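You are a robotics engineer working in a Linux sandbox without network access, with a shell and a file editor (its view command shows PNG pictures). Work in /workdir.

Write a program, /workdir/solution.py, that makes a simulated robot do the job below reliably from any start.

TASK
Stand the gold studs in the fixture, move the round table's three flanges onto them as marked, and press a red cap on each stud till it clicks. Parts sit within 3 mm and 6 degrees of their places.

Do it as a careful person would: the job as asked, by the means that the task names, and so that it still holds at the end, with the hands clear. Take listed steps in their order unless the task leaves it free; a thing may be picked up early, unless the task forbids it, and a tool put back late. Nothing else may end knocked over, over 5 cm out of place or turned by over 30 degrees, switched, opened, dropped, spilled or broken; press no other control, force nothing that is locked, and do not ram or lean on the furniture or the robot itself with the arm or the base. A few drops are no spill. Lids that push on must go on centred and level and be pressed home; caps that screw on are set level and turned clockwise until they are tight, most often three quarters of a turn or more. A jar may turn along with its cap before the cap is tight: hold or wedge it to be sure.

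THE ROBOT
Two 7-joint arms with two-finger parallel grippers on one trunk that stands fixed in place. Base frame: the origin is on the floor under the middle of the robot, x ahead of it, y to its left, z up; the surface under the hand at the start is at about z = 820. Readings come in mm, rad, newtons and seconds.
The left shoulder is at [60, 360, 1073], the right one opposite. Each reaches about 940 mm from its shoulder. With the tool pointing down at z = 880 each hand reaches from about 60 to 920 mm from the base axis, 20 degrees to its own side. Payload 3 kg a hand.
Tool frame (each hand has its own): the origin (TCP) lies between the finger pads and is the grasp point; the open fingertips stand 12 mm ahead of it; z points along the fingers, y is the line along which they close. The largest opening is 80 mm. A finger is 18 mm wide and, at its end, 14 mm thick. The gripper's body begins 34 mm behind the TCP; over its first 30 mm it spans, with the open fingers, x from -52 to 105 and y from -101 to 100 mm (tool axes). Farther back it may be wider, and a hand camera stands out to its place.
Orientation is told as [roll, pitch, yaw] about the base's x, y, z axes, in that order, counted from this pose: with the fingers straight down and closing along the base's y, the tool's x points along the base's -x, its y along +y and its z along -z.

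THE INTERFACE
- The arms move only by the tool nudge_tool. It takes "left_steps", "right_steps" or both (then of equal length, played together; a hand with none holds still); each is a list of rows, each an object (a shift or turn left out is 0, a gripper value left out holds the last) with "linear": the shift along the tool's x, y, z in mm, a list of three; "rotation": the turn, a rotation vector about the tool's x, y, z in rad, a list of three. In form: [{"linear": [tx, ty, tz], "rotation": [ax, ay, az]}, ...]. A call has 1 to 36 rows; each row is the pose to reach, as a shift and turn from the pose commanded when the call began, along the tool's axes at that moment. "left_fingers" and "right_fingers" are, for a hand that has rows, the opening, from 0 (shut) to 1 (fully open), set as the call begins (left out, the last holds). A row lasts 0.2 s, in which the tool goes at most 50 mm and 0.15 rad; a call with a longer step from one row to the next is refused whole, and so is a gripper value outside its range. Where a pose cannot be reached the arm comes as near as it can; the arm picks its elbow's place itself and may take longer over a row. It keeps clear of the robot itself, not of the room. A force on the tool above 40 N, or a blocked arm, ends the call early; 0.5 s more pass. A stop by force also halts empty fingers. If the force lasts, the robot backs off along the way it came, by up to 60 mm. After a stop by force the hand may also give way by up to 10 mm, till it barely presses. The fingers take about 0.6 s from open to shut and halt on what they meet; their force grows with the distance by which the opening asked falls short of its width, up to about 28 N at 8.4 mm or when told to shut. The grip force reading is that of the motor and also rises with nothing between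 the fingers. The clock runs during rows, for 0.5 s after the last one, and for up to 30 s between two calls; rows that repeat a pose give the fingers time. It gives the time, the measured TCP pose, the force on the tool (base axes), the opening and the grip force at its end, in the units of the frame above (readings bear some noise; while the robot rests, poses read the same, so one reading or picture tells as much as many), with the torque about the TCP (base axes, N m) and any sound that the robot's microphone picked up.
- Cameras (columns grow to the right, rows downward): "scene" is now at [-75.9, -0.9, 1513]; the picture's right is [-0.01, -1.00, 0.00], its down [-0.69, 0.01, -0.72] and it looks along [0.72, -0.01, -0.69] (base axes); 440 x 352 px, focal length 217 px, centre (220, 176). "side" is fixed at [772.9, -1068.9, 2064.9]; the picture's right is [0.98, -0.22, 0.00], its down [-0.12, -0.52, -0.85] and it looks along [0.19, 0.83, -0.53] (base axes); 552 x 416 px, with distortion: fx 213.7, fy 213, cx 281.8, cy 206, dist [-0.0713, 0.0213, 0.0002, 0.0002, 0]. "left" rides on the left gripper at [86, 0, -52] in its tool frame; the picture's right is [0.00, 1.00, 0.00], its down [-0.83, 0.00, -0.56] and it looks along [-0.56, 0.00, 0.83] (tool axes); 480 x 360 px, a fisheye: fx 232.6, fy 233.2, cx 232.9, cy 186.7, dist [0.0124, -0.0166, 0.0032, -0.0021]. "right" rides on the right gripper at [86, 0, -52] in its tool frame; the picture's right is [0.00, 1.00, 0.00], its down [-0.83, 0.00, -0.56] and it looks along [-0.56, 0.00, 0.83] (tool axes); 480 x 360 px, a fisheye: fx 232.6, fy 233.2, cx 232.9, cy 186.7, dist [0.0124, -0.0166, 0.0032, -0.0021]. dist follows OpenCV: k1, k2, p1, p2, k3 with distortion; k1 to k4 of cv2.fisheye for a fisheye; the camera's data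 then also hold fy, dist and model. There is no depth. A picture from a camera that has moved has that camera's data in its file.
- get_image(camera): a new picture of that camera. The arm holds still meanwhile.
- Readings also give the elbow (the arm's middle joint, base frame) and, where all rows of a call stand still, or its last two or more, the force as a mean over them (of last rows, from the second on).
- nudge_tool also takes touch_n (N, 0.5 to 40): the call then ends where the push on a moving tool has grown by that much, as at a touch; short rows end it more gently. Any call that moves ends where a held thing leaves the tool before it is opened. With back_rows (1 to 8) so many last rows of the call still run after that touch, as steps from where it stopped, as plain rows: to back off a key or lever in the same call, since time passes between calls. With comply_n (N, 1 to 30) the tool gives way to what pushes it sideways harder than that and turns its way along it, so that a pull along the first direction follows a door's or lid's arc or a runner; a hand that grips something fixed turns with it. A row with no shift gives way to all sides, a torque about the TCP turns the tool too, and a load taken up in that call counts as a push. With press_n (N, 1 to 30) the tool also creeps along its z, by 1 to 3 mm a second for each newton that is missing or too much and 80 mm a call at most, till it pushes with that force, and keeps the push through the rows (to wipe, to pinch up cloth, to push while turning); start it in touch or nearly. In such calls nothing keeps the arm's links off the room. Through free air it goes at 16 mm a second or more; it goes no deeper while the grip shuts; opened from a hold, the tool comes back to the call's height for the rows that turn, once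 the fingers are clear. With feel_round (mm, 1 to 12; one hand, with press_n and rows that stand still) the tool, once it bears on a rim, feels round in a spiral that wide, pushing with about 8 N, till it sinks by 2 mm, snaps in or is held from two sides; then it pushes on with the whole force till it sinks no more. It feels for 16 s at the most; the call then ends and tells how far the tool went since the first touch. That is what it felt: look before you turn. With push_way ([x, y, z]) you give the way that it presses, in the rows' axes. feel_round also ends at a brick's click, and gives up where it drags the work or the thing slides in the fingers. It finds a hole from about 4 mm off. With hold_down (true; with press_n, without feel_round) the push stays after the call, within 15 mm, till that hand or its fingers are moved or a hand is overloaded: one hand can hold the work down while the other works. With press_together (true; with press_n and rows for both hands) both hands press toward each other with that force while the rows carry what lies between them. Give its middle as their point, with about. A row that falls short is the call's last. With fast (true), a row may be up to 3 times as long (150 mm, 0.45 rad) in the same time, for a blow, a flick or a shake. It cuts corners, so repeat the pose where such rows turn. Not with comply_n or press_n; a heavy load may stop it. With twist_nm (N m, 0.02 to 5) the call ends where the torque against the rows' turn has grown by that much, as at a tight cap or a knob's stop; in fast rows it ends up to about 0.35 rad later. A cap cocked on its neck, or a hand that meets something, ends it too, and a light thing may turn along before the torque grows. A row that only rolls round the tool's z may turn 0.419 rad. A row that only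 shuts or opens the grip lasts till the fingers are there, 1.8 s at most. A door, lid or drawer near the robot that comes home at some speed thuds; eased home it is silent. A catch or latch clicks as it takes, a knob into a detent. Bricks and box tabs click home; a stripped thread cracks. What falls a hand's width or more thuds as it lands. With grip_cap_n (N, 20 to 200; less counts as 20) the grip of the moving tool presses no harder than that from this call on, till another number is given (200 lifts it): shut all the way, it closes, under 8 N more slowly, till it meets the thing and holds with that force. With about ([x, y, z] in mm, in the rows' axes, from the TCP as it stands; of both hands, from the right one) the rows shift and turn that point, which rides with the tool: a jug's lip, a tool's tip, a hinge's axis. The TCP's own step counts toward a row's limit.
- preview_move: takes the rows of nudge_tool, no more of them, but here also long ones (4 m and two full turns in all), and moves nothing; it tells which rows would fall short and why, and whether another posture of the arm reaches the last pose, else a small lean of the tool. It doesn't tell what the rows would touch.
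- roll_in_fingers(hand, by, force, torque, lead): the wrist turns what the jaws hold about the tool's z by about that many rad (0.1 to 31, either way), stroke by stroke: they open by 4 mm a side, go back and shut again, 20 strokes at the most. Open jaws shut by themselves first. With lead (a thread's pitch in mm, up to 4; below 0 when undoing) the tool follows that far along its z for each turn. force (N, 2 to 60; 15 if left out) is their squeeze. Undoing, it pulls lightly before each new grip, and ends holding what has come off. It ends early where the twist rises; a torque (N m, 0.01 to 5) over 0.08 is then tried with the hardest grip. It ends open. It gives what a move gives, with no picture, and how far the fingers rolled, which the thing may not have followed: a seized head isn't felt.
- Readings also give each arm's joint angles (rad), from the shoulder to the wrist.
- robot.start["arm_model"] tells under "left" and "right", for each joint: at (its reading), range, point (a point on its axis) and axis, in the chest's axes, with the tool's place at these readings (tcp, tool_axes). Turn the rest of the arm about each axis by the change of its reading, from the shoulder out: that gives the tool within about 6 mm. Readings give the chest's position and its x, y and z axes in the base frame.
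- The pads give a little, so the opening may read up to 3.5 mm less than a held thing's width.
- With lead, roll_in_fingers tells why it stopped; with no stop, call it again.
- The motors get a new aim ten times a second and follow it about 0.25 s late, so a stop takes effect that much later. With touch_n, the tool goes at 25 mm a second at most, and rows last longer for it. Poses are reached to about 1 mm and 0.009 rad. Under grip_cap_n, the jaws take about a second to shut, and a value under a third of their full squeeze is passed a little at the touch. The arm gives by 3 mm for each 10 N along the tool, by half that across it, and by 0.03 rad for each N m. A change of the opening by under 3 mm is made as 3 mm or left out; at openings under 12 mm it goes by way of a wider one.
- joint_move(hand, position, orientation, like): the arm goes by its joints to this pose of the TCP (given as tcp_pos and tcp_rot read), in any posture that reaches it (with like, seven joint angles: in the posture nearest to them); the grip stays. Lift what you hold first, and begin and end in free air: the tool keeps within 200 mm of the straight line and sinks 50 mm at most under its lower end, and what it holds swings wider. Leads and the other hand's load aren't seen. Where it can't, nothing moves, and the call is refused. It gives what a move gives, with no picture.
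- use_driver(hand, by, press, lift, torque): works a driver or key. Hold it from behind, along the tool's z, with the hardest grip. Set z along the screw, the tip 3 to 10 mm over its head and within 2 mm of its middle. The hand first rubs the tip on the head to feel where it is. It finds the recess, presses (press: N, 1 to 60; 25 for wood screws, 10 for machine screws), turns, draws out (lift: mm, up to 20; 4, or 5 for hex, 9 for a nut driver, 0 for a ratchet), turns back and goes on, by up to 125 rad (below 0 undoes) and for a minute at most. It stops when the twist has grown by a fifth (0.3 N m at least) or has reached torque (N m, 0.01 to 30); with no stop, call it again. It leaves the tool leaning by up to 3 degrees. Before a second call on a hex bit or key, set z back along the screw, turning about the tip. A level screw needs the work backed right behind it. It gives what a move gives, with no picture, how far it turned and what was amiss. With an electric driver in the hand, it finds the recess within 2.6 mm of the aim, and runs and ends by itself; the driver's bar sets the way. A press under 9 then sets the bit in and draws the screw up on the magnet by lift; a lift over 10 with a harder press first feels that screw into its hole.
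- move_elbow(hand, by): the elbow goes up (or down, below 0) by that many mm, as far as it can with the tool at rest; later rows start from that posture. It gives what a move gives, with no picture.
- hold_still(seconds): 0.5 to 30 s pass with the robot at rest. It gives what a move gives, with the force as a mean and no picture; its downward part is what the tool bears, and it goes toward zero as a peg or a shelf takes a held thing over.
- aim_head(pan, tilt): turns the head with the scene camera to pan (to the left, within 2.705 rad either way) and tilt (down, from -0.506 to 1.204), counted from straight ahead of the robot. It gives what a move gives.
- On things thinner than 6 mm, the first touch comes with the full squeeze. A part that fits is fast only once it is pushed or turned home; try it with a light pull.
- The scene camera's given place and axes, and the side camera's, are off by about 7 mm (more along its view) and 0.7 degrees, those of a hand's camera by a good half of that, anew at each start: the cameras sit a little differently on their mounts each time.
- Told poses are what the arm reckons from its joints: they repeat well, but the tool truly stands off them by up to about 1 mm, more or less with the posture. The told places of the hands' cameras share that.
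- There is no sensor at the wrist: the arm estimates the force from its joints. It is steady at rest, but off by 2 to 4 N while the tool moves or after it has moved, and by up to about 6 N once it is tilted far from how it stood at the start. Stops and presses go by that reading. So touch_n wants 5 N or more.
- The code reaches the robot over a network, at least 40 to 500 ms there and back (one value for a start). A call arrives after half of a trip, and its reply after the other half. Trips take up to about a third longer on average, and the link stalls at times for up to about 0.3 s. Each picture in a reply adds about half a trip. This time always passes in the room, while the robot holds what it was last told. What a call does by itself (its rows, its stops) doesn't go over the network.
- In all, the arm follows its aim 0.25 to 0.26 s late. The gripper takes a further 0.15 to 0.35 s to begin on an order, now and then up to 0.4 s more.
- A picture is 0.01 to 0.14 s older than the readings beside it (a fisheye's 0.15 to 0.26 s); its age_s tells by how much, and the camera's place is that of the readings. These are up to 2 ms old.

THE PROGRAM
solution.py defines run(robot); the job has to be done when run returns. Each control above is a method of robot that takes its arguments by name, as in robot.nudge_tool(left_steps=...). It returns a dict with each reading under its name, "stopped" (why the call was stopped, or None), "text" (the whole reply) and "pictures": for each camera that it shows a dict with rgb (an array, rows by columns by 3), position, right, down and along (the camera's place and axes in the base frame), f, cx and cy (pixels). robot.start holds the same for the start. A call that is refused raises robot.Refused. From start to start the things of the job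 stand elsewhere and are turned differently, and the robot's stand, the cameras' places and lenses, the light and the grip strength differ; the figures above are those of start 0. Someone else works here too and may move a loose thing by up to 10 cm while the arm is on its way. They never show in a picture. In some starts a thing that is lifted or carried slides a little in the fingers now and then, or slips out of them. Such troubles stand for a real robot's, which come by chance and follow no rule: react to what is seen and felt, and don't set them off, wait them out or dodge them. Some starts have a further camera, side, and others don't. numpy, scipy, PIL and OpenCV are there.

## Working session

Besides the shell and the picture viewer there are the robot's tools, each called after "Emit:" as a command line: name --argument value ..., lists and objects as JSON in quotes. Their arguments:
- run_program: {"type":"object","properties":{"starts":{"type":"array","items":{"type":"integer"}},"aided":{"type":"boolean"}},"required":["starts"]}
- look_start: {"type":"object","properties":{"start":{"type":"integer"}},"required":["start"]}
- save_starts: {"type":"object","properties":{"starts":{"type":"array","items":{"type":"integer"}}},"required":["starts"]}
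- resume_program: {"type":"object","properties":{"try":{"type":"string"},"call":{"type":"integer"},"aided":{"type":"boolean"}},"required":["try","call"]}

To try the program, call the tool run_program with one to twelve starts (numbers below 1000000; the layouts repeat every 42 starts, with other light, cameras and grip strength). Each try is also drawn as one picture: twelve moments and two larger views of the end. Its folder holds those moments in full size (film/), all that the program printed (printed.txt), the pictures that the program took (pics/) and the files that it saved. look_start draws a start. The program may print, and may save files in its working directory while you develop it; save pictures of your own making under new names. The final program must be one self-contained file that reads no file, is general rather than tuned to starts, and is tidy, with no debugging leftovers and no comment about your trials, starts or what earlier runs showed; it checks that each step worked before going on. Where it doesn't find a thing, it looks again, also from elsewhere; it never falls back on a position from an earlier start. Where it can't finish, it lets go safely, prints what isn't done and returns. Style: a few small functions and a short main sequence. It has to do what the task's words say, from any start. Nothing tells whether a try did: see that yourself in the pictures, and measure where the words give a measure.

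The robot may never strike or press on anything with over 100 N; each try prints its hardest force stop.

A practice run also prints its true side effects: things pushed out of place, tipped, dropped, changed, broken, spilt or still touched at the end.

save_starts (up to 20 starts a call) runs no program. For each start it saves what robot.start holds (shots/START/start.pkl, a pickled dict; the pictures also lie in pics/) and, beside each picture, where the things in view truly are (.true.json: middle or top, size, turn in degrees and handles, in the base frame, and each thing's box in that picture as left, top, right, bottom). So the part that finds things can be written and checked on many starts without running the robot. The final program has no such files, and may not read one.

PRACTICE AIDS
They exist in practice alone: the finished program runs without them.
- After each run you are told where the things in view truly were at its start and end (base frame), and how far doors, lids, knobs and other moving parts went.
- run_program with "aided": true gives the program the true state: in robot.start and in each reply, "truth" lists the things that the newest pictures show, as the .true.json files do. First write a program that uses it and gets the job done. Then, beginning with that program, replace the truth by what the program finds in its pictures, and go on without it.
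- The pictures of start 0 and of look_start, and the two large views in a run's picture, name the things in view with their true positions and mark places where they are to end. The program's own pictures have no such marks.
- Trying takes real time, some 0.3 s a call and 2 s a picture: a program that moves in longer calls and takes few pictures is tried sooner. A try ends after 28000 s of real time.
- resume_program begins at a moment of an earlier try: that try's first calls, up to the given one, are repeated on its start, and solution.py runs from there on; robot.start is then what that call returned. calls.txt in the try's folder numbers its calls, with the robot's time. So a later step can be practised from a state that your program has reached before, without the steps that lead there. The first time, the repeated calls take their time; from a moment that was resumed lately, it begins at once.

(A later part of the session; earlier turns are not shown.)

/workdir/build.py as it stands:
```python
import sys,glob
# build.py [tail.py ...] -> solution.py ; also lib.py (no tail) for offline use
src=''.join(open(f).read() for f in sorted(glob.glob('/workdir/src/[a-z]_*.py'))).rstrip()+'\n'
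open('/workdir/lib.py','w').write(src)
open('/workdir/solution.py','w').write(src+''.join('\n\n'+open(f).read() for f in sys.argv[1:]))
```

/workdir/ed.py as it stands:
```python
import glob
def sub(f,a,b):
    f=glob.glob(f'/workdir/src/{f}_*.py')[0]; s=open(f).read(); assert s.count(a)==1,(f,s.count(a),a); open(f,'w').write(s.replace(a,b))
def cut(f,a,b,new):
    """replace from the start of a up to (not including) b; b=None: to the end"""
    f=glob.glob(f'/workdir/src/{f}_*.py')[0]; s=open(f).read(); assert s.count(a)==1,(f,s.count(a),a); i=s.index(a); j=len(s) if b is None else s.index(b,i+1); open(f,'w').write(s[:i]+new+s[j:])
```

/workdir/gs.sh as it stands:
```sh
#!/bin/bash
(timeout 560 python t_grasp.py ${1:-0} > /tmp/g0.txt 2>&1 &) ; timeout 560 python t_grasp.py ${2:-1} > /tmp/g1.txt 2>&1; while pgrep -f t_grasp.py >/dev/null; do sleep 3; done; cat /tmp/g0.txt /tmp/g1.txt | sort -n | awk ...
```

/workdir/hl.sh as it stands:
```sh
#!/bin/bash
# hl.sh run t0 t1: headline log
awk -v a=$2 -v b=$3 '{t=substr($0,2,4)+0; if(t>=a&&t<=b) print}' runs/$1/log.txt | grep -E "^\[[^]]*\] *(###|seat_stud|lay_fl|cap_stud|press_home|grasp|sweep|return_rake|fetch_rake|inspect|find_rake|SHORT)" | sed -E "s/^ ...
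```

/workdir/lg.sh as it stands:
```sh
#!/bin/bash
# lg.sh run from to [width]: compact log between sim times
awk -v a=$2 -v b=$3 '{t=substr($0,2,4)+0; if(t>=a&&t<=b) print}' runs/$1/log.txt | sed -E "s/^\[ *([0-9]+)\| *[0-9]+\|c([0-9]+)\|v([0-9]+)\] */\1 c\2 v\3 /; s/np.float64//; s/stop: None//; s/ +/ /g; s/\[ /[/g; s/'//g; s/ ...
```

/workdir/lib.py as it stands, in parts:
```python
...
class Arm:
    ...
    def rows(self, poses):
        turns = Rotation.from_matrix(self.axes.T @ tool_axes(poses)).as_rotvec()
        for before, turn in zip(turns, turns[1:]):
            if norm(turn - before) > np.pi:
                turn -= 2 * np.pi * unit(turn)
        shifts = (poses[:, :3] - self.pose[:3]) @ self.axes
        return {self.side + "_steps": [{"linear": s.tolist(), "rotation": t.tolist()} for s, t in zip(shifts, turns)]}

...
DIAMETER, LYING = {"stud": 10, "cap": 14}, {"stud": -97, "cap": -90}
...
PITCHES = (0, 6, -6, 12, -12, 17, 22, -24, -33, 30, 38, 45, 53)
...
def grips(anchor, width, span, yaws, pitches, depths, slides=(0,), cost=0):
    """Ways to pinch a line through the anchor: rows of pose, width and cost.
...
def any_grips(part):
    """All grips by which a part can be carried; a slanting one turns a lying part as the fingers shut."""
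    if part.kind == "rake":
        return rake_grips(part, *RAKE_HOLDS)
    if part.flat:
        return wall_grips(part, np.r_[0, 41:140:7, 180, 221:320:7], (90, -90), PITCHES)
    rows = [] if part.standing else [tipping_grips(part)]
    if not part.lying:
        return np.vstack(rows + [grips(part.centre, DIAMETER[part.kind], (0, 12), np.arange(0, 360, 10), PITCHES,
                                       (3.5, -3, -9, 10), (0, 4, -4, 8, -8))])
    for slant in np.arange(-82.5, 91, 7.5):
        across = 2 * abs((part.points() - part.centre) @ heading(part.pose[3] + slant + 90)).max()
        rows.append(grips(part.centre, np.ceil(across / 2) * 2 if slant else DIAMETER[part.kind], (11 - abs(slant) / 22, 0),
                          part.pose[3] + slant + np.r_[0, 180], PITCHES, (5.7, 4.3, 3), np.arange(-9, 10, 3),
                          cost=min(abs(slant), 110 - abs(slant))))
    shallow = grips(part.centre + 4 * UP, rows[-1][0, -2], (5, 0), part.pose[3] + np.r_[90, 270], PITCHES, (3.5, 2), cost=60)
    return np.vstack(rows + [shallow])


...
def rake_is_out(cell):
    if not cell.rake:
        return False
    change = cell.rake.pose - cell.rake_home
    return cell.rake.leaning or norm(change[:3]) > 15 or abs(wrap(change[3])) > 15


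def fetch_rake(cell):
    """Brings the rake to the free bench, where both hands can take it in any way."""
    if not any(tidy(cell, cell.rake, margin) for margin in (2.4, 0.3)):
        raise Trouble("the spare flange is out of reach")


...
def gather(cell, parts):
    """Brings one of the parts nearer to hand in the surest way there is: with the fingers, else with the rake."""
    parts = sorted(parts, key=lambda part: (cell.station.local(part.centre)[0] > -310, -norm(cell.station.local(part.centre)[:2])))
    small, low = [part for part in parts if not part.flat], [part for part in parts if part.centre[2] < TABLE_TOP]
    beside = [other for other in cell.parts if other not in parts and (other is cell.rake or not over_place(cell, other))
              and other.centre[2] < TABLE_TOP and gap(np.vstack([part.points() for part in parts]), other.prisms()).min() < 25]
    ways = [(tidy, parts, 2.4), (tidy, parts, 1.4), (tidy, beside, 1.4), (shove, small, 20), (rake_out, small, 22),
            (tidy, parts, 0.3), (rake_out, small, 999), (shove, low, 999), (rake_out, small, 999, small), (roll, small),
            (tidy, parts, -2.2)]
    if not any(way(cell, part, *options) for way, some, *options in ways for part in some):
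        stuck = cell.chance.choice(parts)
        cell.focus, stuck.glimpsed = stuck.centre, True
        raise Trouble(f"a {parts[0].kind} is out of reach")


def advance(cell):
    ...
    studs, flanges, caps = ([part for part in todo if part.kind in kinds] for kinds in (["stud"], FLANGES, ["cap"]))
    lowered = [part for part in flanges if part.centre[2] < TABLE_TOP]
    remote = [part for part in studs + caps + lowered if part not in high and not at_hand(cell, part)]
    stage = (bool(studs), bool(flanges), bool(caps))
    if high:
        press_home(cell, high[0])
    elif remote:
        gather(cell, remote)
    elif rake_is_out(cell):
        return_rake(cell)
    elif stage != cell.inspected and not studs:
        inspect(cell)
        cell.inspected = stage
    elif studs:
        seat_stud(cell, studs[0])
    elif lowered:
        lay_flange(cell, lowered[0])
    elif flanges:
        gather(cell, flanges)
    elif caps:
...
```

```bash
cd /workdir && ./lg.sh 037_start292 470 505 260 | tail -12; echo; ./hl.sh 037_start274 700 1150 100; echo; ./hl.sh 037_start293 400 1400 170 | grep -v grasp; echo; ./hl.sh 037_start259 400 1000 170 | grep -v grasp
```

```text
503 c304 v42 preview: right hand would fall short: row 1, 2, 3, 4, 5, 6, 7 (row 1: joint 1 at its end (1 is at the shoulder); short 
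503 c305 v42 preview: right hand would fall short: row 1, 2, 3, 4, 5, 6, 7, 8 (row 1: joint 1 at its end (1 is at the shoulder); sho
503 c306 v42 preview: right hand would fall short: row 1, 2, 3, 4, 5, 6 (row 1: joint 1 at its end (1 is at the shoulder); short by 
503 c307 v42 preview: right hand would fall short: row 1, 2, 3, 4, 5, 6, 7, 8 (row 1: joint 1 at its end (1 is at the shoulder); sho
503 c308 v42 preview: right hand would fall short: row 1, 2, 3, 4, 5, 6, 7 (row 1: joint 1 at its end (1 is at the shoulder); short 
503 c309 v42 preview: right hand would fall short: row 1, 2, 3, 4, 5, 6, 7, 8 (row 1: joint 1 at its end (1 is at the shoulder); sho
503 c310 v42 preview: right hand would fall short: row 1, 2, 3, 4, 5, 6 (row 1: joint 1, 2 at its end (1 is at the shoulder); short 
503 c311 v42 preview: right hand would fall short: row 2, 3, 4, 5, 6, 7, 8 (row 2: joint 1 at its end (1 is at the shoulder); short 
503 c312 v42 preview: right hand would fall short: row 1, 2, 3, 4, 5, 6 (row 1: joint 1 at its end (1 is at the shoulder); short by 
503 c313 v42 preview: right hand would fall short: row 1, 2, 3, 4, 5, 6, 7 (row 1: joint 1 at its end (1 is at the shoulder); short 
503 c314 v42 preview: right hand would fall short: row 1, 2, 3, 4, 5 (row 1: joint 1 at its end (1 is at the shoulder); short by 15.
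503 c315 v42 preview: right hand would fall short: row 2, 3, 4, 5, 6, 7 (row 2: joint 1 at its end (1 is at the shoulder); short by 

700 c450 v66 grasp right cap[-341 -676 827 -180 -90 ] [480 -401 836 177 -30 0 ] 14 
718 c460 v67 seat_stud stud[-430 -346 838 90 0 ] 
730 c468 v68 grasp left stud[-430 -346 838 90 0 ] [385 -71 847 0 0 0 ] 10 
740 c473 v68 SHORT left at [471 58 877 15 -0 0 ] goal [470 238 876 37 0 0 ] rows 17 from [406 -70 88
740 c473 v68 ### Setback: a stud has slipped out
762 c490 v71 grasp left stud[-429 -314 827 269 -97 ] [386 -39 836 -90 -6 0 ] 10 
791 c507 v73 grasp left stud[-384 336 827 239 -97 ] [436 619 836 -120 -30 0 ] 10 
811 c518 v74 seat_stud stud[-385 -301 838 0 0 ] 
816 c524 v75 grasp left stud[-386 -302 838 0 0 ] [429 -27 847 -120 0 0 ] 10 
829 c530 v75 SHORT left at [470 415 872 -120 -0 0 ] goal [575 470 873 -120 0 0 ] rows 17 from [470 2
829 c530 v75 ### Setback: a stud has slipped out
838 c540 v77 seat_stud stud[-386 -214 838 -0 0 ] 
844 c546 v78 grasp left stud[-386 -215 838 -0 0 ] [429 59 847 -90 0 0 ] 10 
868 c558 v79 seat_stud stud[-386 -257 838 -0 0 ] 
875 c564 v80 grasp left stud[-386 -258 838 -0 0 ] [429 16 847 -90 0 0 ] 10 
893 c575 v81 seat_stud stud[-384 -126 838 119 0 ] 
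899 c581 v82 grasp left stud[-384 -127 838 119 0 ] [430 148 847 -60 0 0 ] 10 
908 c586 v82 SHORT left at [535 327 886 -59 0 0 ] goal [575 346 873 -60 0 0 ] rows 16 from [436 172 
908 c586 v82 ### Setback: a stud has slipped out
935 c607 v86 grasp left stud[-351 26 827 183 -97 ] [467 301 834 -180 -6 0 ] 10 
952 c617 v87 ### Setback: a stud is not where it was
972 c634 v90 grasp left stud[-383 311 827 57 -97 ] [431 586 835 57 12 0 ] 10 
982 c639 v90 ### Setback: a stud has slipped out
1001 c655 v93 grasp left stud[-406 -92 827 306 -97 ] [405 187 836 -54 17 0 ] 10 
1008 c659 v93 ### Setback: a stud has slipped out
1037 c677 v96 grasp right stud[-409 -81 827 305 -97 ] [409 188 835 126 -12 0 ] 10 
1068 c695 v98 grasp left stud[-386 -39 827 239 -97 ] [433 243 836 -120 -30 0 ] 10 
1087 c706 v99 seat_stud stud[-345 -268 838 0 0 ] 
1094 c712 v100 grasp left stud[-345 -267 838 0 0 ] [470 7 847 -120 0 0 ] 10 
1102 c717 v100 SHORT left at [470 255 873 -120 -0 0 ] goal [470 271 874 -108 0 0 ] rows 13 from [470
1102 c717 v100 ### Setback: a stud has slipped out
1122 c733 v103 grasp left stud[-369 -40 827 339 -97 ] [446 234 834 -20 6 0 ] 10 
1147 c749 v105 grasp left stud[-383 315 827 301 -97 ] [427 597 836 -58 -30 0 ] 10 

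785 c373 v54 find_rake 
806 c383 v56 fetch_rake 
867 c412 v59 sweep right [-241 -98 862 180 45 0 ] [-184 -78 862 180 45 0 ] [-184 -78 849 180 45 0 ] [-198 -115 849 180 45 0 ] rise 13 grip [12 22 43 -29 -45 0 ]
1068 c505 v70 sweep left [-286 -104 862 41 0 0 ] [-191 -104 862 41 0 0 ] [-191 -104 855 41 0 0 ] [-144 -159 855 41 0 0 ] rise 0 grip [-39 -23 21 149 0 0 ]
1154 c540 v74 sweep left [-262 -150 862 -124 18 0 ] [-132 -150 862 -124 18 0 ] [-132 -150 849 -124 18 0 ] [-110 -168 849 -124 18 0 ] rise 0 grip [24 32 29 135 -18 0 ]
1280 c585 v79 return_rake 
1322 c604 v81 seat_stud stud[-182 -482 838 0 0 ] 
1353 c619 v82 SHORT left at [633 -207 879 -30 0 0 ] goal [633 -206 890 -30 0 0 ] rows 4 from [633 -207 857 -29 -0 0 ] joints [0, 1, 0, 0, -0, 1, 0] time_s: 1352
1372 c627 v83 seat_stud stud[-430 -346 838 120 0 ] 

676 c406 v60 find_rake 
692 c414 v62 fetch_rake 
745 c444 v65 sweep left [-289 -79 862 31 0 0 ] [-194 -79 862 31 0 0 ] [-194 -79 855 31 0 0 ] [-169 -147 855 31 0 0 ] rise 0 grip [-39 -23 20 149 0 0 ]
812 c479 v69 sweep left [-276 -139 862 -124 18 0 ] [-146 -139 862 -124 18 0 ] [-146 -139 855 -124 18 0 ] [-109 -170 855 -124 18 0 ] rise 0 grip [23 33 30 133 -18 0 ]
891 c522 v74 return_rake 
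928 c546 v77 seat_stud stud[-212 -460 844 0 0 ] 
939 c550 v77 SHORT left at [648 -184 936 0 0 0 ] goal [652 -185 940 0 0 0 ] rows 17 from [415 441 1071 0 -0 0 ] joints [0, 1, 0, 0, -0, 1, 0] time_s: 938
966 c566 v79 seat_stud stud[-429 -412 838 90 0 ] 
996 c583 v81 seat_stud stud[-430 -367 838 89 0 ] 
```

```bash
cd /workdir && ./lg.sh 037_start292 460 560 330 | grep -v preview | cut -c1-330| head -24; ./lg.sh 037_start292 460 560 330 | grep -c preview; cat src/g_look.py
```

```text
461 c255 v40 nudge r {touch_n: 7} @ [-152.9 -335.2 837.3] F [0.4 0.6 0.7] w 34.9 
463 c256 v40 nudge r {f: 0.0} @ [-152.6 -334.9 838.1] F [-1. 0.8 1.5] w 13.0 
464 c257 v40 set_aside right 
473 c260 v40 nudge r {touch_n: 6} @ [-338.4 -633.2 837.4] F [-1.9 2.7 -0.2] w 12.8 
475 c261 v40 nudge r {f: 0.35} @ [-338.4 -633.3 837.4] F [-2.2 2.4 -0.8] w 27.8 
478 c264 v41 confirm cap[-335.7 -639.1 827. 118.2 -90. ] sup 1.00 0.96 err [0.5 0.9 0. ] tyaw -151.0 tilt 90
478 c264 v41 tidy cap[-335.7 -639.1 827. 118.2 -90. ] 2.4 
483 c267 v41 nudge r {f: (0.36)} @ [-331.9 -644. 923.9] F [-2.9 0.7 -0.9] w 27.8 
486 c270 v42 confirm cap[-335.7 -639.1 827. 119.6 -90. ] sup 1.00 0.97 err [0.5 0.9 0. ] tyaw -151.0 tilt 90
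486 c270 v42 grasp right cap[-335.7 -639.1 827. 119.6 -90. ] [483.5 -369.3 836.6 118.2 -30. 0. ] 14.0 
489 c271 v42 nudge r {touch_n: 7} @ [-332.4 -644.3 836.6] F [-1.8 1.6 0.5] w 27.8 
491 c272 v42 nudge r {f: 0.0} @ [-332.3 -644.4 836.9] F [-1.9 1.2 0. ] w 13.0 
492 c273 v42 set_aside right 
500 c277 v42 SHORT right at [474.1 -58.6 878.3 119.6 53. 0. ] goal [381.1 24.8 881.7 120. 52.9 0. ] rows 16 from [479.2 -240.4 878.4 120. 52.9 0. ] joints [2.86, -1.66, -1.55, 2.08, -2.02, 2.5, -0.49] time_s: 500.1
500 c277 v42 ### Setback: the right hand did not get there (out of reach)
500 c277 v42 recover 
503 c279 v42 set_aside right 
519 c318 v42 nudge r {touch_n: 6} @ [-384.7 -424.7 839.8] F [1.6 -1.9 -1.1] w 13.0 
521 c319 v42 nudge r {f: 0.35} @ [-384.7 -424.8 839.8] F [0.2 -0.9 -1.7] w 28.0 
524 c322 v43 confirm cap[-385.7 -432.2 832. 90.3 0. ] sup 1.00 0.82 err [1.2 0.8 0. ] tyaw 101.0 tilt 0
524 c322 v43 look_round [431. -150. 840.] 
534 c330 v45 review 2 lacking [] stud[-176.1 -468.2 838.5 0. 0. ] stud[-244. -216.2 838.5 0. 0. ] cap[-426.3 -302. 832. 389.7 0. ] stud[-427.7 -500.4 838.5 0.2 0. ] cap[-429. -433. 832. 120.4 0. ] stud[-427.3 -347.3 838.5 119.9 0. ] cap[-425.6 -389.6 832. -359.6 0. ] cap[-384.5 -432.8 832. 90.3 0. ]
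534 c330 v45 tidy stud[-244. -216.2 838.5 0. 0. ] 2.4 
539 c333 v45 nudge r {f: (0.31)} @ [-243.4 -216.4 933.6] F [-0.6 -1.1 -1.2] w 25.0 
39


# ---------------------------------------------------------------- looking

NEEDED = {"brass": 1, "copper": 1, "blue": 1, "stud": 6, "cap": 6}
HEIGHTS = {"stud": 851.0, "cap": 860.0, **dict.fromkeys(FLANGES, 839.0)}
WORK_AREA = ((-515, -275, -900, 515), (-275, -100, -760, 515), (-100, -20, -630, 220), (-20, 130, -280, 220))
SURVEY = {      # place in the station, yaw, elevation and distance of each picture
    "left": [(-250, 30, 830, 75, 55, 200), (-230, 20, 840, 0, 68, 200), (-30, 80, 895, 20, 60, 200),
             (-30, -80, 895, -30, 60, 200), (-110, 0, 895, -170, 85, 200), (-235, -120, 840, -90, 58, 200),
             (-150, 5, 830, -2, 30, 215), (-143, -46, 830, 18, 30, 215), (-124, -84, 830, 34, 30, 215)],
    "right": [(-240, -270, 830, 0, 65, 220), (-105, -270, 830, 90, 75, 230), (-110, -330, 830, 175, 72, 220),
              (-160, -520, 830, 175, 72, 220), (-240, -500, 830, 0, 65, 220), (-170, -420, 830, -70, 65, 230)]}


def look(cell, arm):
    return arm.look().furnish(cell.station.prisms())


def look_at(cell, arms, target, yaw=None, elevation=55, distance=190, earlier=()):
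    """A picture of the target from about the given direction, away from the earlier views; None if there is none."""
    turn, slope, pitch = combinations(np.arange(-180, 180, 30), np.unique([elevation, 22, 32, 45, 65]), np.arange(-30, 46, 15))
    yaws = turn + (yaw or 0)
    ways = UP * np.sin(np.radians(slope))[:, None] - heading(yaws) * np.cos(np.radians(slope))[:, None]
    poses = pose_at(target + distance * ways, yaws, pitch)
    poses[:, :3] -= tool_axes(poses) @ CAMERA
    good = (slope - pitch >= 40) & (slope - pitch <= 88) & (first_hits(target, ways, widened(cell.station.prisms(), 3)) > distance)
    for view in earlier:
        good &= ways @ unit(view.eye - target) < 0.9
    good[good] = clear(hand_skin(max(arm.width for arm in arms)), poses[good], cell.obstacles(), 8)
    costs = 2 * abs(slope - elevation) + 0.5 * abs(pitch) + abs(turn) * (yaw is not None)
    option = cell.begin((arm, [pose]) for arm, pose, _ in cell.ranked(arms, poses[good], costs[good]))
    return option and look(cell, option[0])


def allowed(station, kind, point):
    """Whether a part of the job can be there; spare parts and brass fittings lie elsewhere."""
    x, y, z = station.local(point)
    if np.hypot(x, y) < TABLE_RADIUS and z > 880:
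        return kind in FLANGES
    return (z < 895 and any(x0 < x < x1 and y0 < y < y1 for x0, x1, y0, y1 in WORK_AREA)
            and (x < station.trays[0] + 10 or y < station.trays[1] + 10) and gap(point, station.prisms()[:-1]) > -4)


def review(cell, views):
    """Brings what is known of the parts up to date with the views."""
    for part in cell.all(*NEEDED):
        near = [view for view in best_views(views, part.kind, part.centre) if norm(view.eye - part.centre) < 270]
        if near and not covered(cell, part) and part.support(near)[0] > 0.7:
            part.fit(near, free=True)
            part.settle(near)
            if part.glimpsed or not part.shows_in(near):
                cell.parts.remove(part)
    for kind in lacking(cell):
        found = list(seated(cell, kind, views))
        found += discover(kind, views, cell.parts + found, lambda *place: allowed(cell.station, *place))
        cell.parts += found[:NEEDED[kind] - len(cell.all(kind))]


def places(cell, kind):
    """Where the middles of the parts of a kind are to end."""
    ys = [cell.seats[kind]] if kind in FLANGES else [y + end for y in SEATS_Y for end in (46, -46)]
    return cell.station.point(FIXTURE_X, np.array(ys), HEIGHTS[kind])


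def seated(cell, kind, views):
    """The parts of a kind that the views show at their places in the fixture, besides the known ones."""
    for place in places(cell, kind):
        part, near = Part(kind, pose_at(place, cell.station.yaw + 90)), best_views(views, kind, place)
        if len(near) > 1 and all(norm(place - other.centre) > 20 for other in cell.all(kind)):
            part.fit(near, free=True)
            if part.shows_in(near) and norm(part.centre - place) < 6:
                yield part


def covered(cell, part):
    """Whether a stud has a flange or a cap on it."""
    return part.kind == "stud" and any(
        other.centre[2] > BAR_TOP and norm(other.centre[:2] - part.centre[:2]) < (50 if other.flat else 5)
        for other in cell.all("cap", *FLANGES))


def lacking(cell):
    return [kind for kind, count in NEEDED.items() if len(cell.all(kind)) < count]


def look_round(cell, target, count=2):
    views = []
    for _ in range(count):
        views += filter(None, [look_at(cell, cell.arms, target, earlier=views)])
    review(cell, views)
    return views


def take_pictures(cell, arm):
    views = [look_at(cell, [arm], cell.station.point(x, y, z), *direction) for x, y, z, *direction in SURVEY[arm.side]]
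    return [view for view in views if view]


def find_station(cell):
    """Finds the station roughly, from high above; also gives the picture."""
    cell.park(cell.right)
    for x, y in ((480, 180), (560, 60), (480, 300), (420, 60)):
        cell.left.move(pose_at([x, y, 1150], 0))
        view = cell.left.look().furnish([block(-2000, 2000, -2000, 2000, BENCH)])
        score, station = spot_station(view)
        if score > 0.35:
            return station, view
    raise Trouble("the fixture was not found")


def lettering(word):
    """A word as it looks on a label, at two pixels a millimetre."""
    ink = cv2.putText(np.zeros((80, 400), np.uint8), word.upper(), (10, 60), cv2.FONT_HERSHEY_SIMPLEX, 2, 255, 7)
    x, y, width, height = cv2.boundingRect(ink)
    ink = cv2.resize(ink[y:y + height, x:x + width], (20 * len(word), 21), interpolation=cv2.INTER_AREA)
    return cv2.GaussianBlur(np.pad(-ink.astype(np.float32), [(0, 0), (66 - 10 * len(word),) * 2]), (0, 0), 1)


def read_labels(station, views):
    """Which flange each seat of the fixture is marked for: the seat's y for each kind."""
    scores = {}
    for y, kind in product(SEATS_Y, FLANGES):
        label = station.point(np.arange(-262, -277, -0.5)[:, None], y + np.arange(36, -36, -0.5), 824.4)
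        plans = (view.sample("light", label) for view in views)
        scores[kind, y] = max((cv2.matchTemplate(plan, lettering(kind), cv2.TM_CCOEFF_NORMED).max()
                               for plan in plans if np.isfinite(plan).all()), default=0)
    return dict(max((list(zip(FLANGES, ys)) for ys in permutations(SEATS_Y)), key=lambda pairs: sum(map(scores.get, pairs))))


def measure_trays(station, view):
    """The green tray stands a little differently each time."""
    x, y = combinations(np.arange(-360, -150, 3), np.arange(180, 360, 3))
    green = view.sample("green", station.point(x, y, 826)[None], hiding=False)[0] > 0.5
    if green.sum() > 300:
        station.trays = np.percentile(x[green], 1) - 8, max(np.percentile(y[green], 1) - 4, 214)


def survey(cell):
    """Measures the station and both cameras, reads the labels, and finds the parts."""
    (cell.station, overview), views = find_station(cell), []
    for arm in cell.arms:
        pictures, station = take_pictures(cell, arm), cell.station
        for _ in range(3):
            station, share = calibrate(arm, pictures, station)
            if share > 0.75:
                break
        else:
            raise Trouble("the station was not made out")
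        if arm is cell.left:
            cell.station = station
        arm.bias = cell.station.point(-220, -300, 0) - station.point(-220, -300, 0)
        arm.pose[:3] += arm.bias
        for view in pictures:
            view.tcp = view.tcp + arm.bias
            view.remount(arm.mount)
        views += [view.furnish(cell.station.prisms()) for view in pictures]
    overview.remount(cell.left.mount)
    measure_trays(cell.station, overview)
    cell.seats = read_labels(cell.station, views)
    review(cell, views)
    search(cell, views)


def unseen(cell, place, views):
    """Whether a lacking part could be at the place without showing well in any of the views."""
    return any(allowed(cell.station, kind, place) and all(norm(view.eye - place) > 250 for view in best_views(views, kind, place))
               for kind in lacking(cell))


def search(cell, views=()):
    """Looks for lacking parts at the places that the views do not show well, the nearest first."""
    x, y = combinations(np.arange(-490, 130, 25), np.arange(-890, 515, 25))
    floor = cell.station.point(x, y, 843 - 14 * (abs(x - FIXTURE_X) > 25))
    top = cell.station.point(*ring(115, 8)[:, :2].T, TABLE_TOP + 6)
    places = np.vstack([top, floor[gap(floor, cell.station.prisms()) > 0]])
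    likely = cell.station.point(-180, -150, 830) if cell.focus is None else cell.focus
    while lacking(cell):
        places = [place for place in places if unseen(cell, place, views)]
        if not places:
            raise Trouble(f"not all parts were found ({', '.join(lacking(cell))})")
        nearest = min(places, key=lambda place: norm(place - likely))
        places, views = [place for place in places if norm(place - nearest) > 30], look_round(cell, nearest)


def take_stock(cell):
    """Finds the lacking parts, and has a good look at those that were only glimpsed."""
    search(cell)
    for centre in [part.centre for part in cell.parts if part.glimpsed]:
        look_round(cell, centre, 3)
    for part in cell.parts:
        part.glimpsed = False
    search(cell)
```

```bash
cd /workdir && python - <<'E'
from ed import *
sub('h','''        rows.append(grips(part.centre, np.ceil(across / 2) * 2 if slant else DIAMETER[part.kind], (11 - abs(slant) / 22, 0),
                          part.pose[3] + slant + np.r_[0, 180], PITCHES, (5.7, 4.3, 3), np.arange(-9, 10, 3),
''','''        most = 6 if 35 < abs(slant) < 72 else 9     # gripped by its corners, a part shoots out from the pads' edge
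        rows.append(grips(part.centre, np.ceil(across / 2) * 2 if slant else DIAMETER[part.kind], (11 - abs(slant) / 22, 0),
                          part.pose[3] + slant + np.r_[0, 180], PITCHES, (5.7, 4.3, 3), np.arange(-most, most + 1, 3),
''')
sub('k','''        stuck = cell.chance.choice(parts)
''','''        if rake_is_out(cell):
            fetch_rake(cell)        # it may lie too hemmed in to be taken as a stroke needs it
        stuck = cell.chance.choice(parts)
''')
E
python build.py dev.py; ./gs.sh | grep -E "^(33|14|0|2|16|20|26|31|38|9|6|3|19|35|17|10|22) |LEFT"
```

```text
0 1s m1.4 capL(-212,-168) 
2 37s shove capL(-83,-229)>(-83,-193) o80; R5a stud(-146,-46)>(-151,-111) 15s 
3 11s R5H capL(-160,-50)>(-160,-117); R5a stud(-102,-90)>(-73,-168) 1s 
6 4s R5 capL(-123,-92)>(-123,-150) 2s 
9 6s R5 stud(-157,-9)>(-186,41) 2s 
10 4s shove studL(-187,-157)>(-174,-141) o80 1s 
14 28s R5 stud(-125,-74)>(-125,-148); shovea studL(-88,-266)>(-75,-299) o80; m-2.2 capL(-163,-176) 
16 6s shove capL(-93,-223)>(-93,-187) o80; R5 stud(-129,-77)>(-140,-142) 2s 
17 6s shove studL(-94,-215)>(-94,-179) p-16 o80; R5H capL(-117,-142)>(-144,-142) 2s 
19 12s R5H capL(-129,-134)>(-141,-141); R5a stud(-108,-69)>(-91,-121); R5 stud(-91,-121)>(-66,-173) 2s 
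20 4s R5H capL(-133,-119)>(-139,-136) 2s 
22 10s shovea capL(-92,-248)>(-90,-251) o80; shove capL(-90,-251)>(-72,-300) o80 3s 
26 12s R5H capL(-131,-139)>(-145,-144); R5 capL(-150,-66)>(-187,-21) 2s 
31 6s m1.4 studL(-165,-324) ; m1.4 capL(-85,-198) ; R5 stud(-105,-122)>(-94,-168) 2s 
33 5s shove capL(-180,-156)>(-159,-144) o80 2s 
35 4s R5H capL(-118,-114)>(-144,-136) 2s 
38 5s shove capL(-88,-212)>(-88,-188) o0; R5 stud(-121,-89)>(-121,-155) 1s 
```

```bash
cd /workdir && python build.py dev.py && cp -r src src_038
```

```text
(no output)
```

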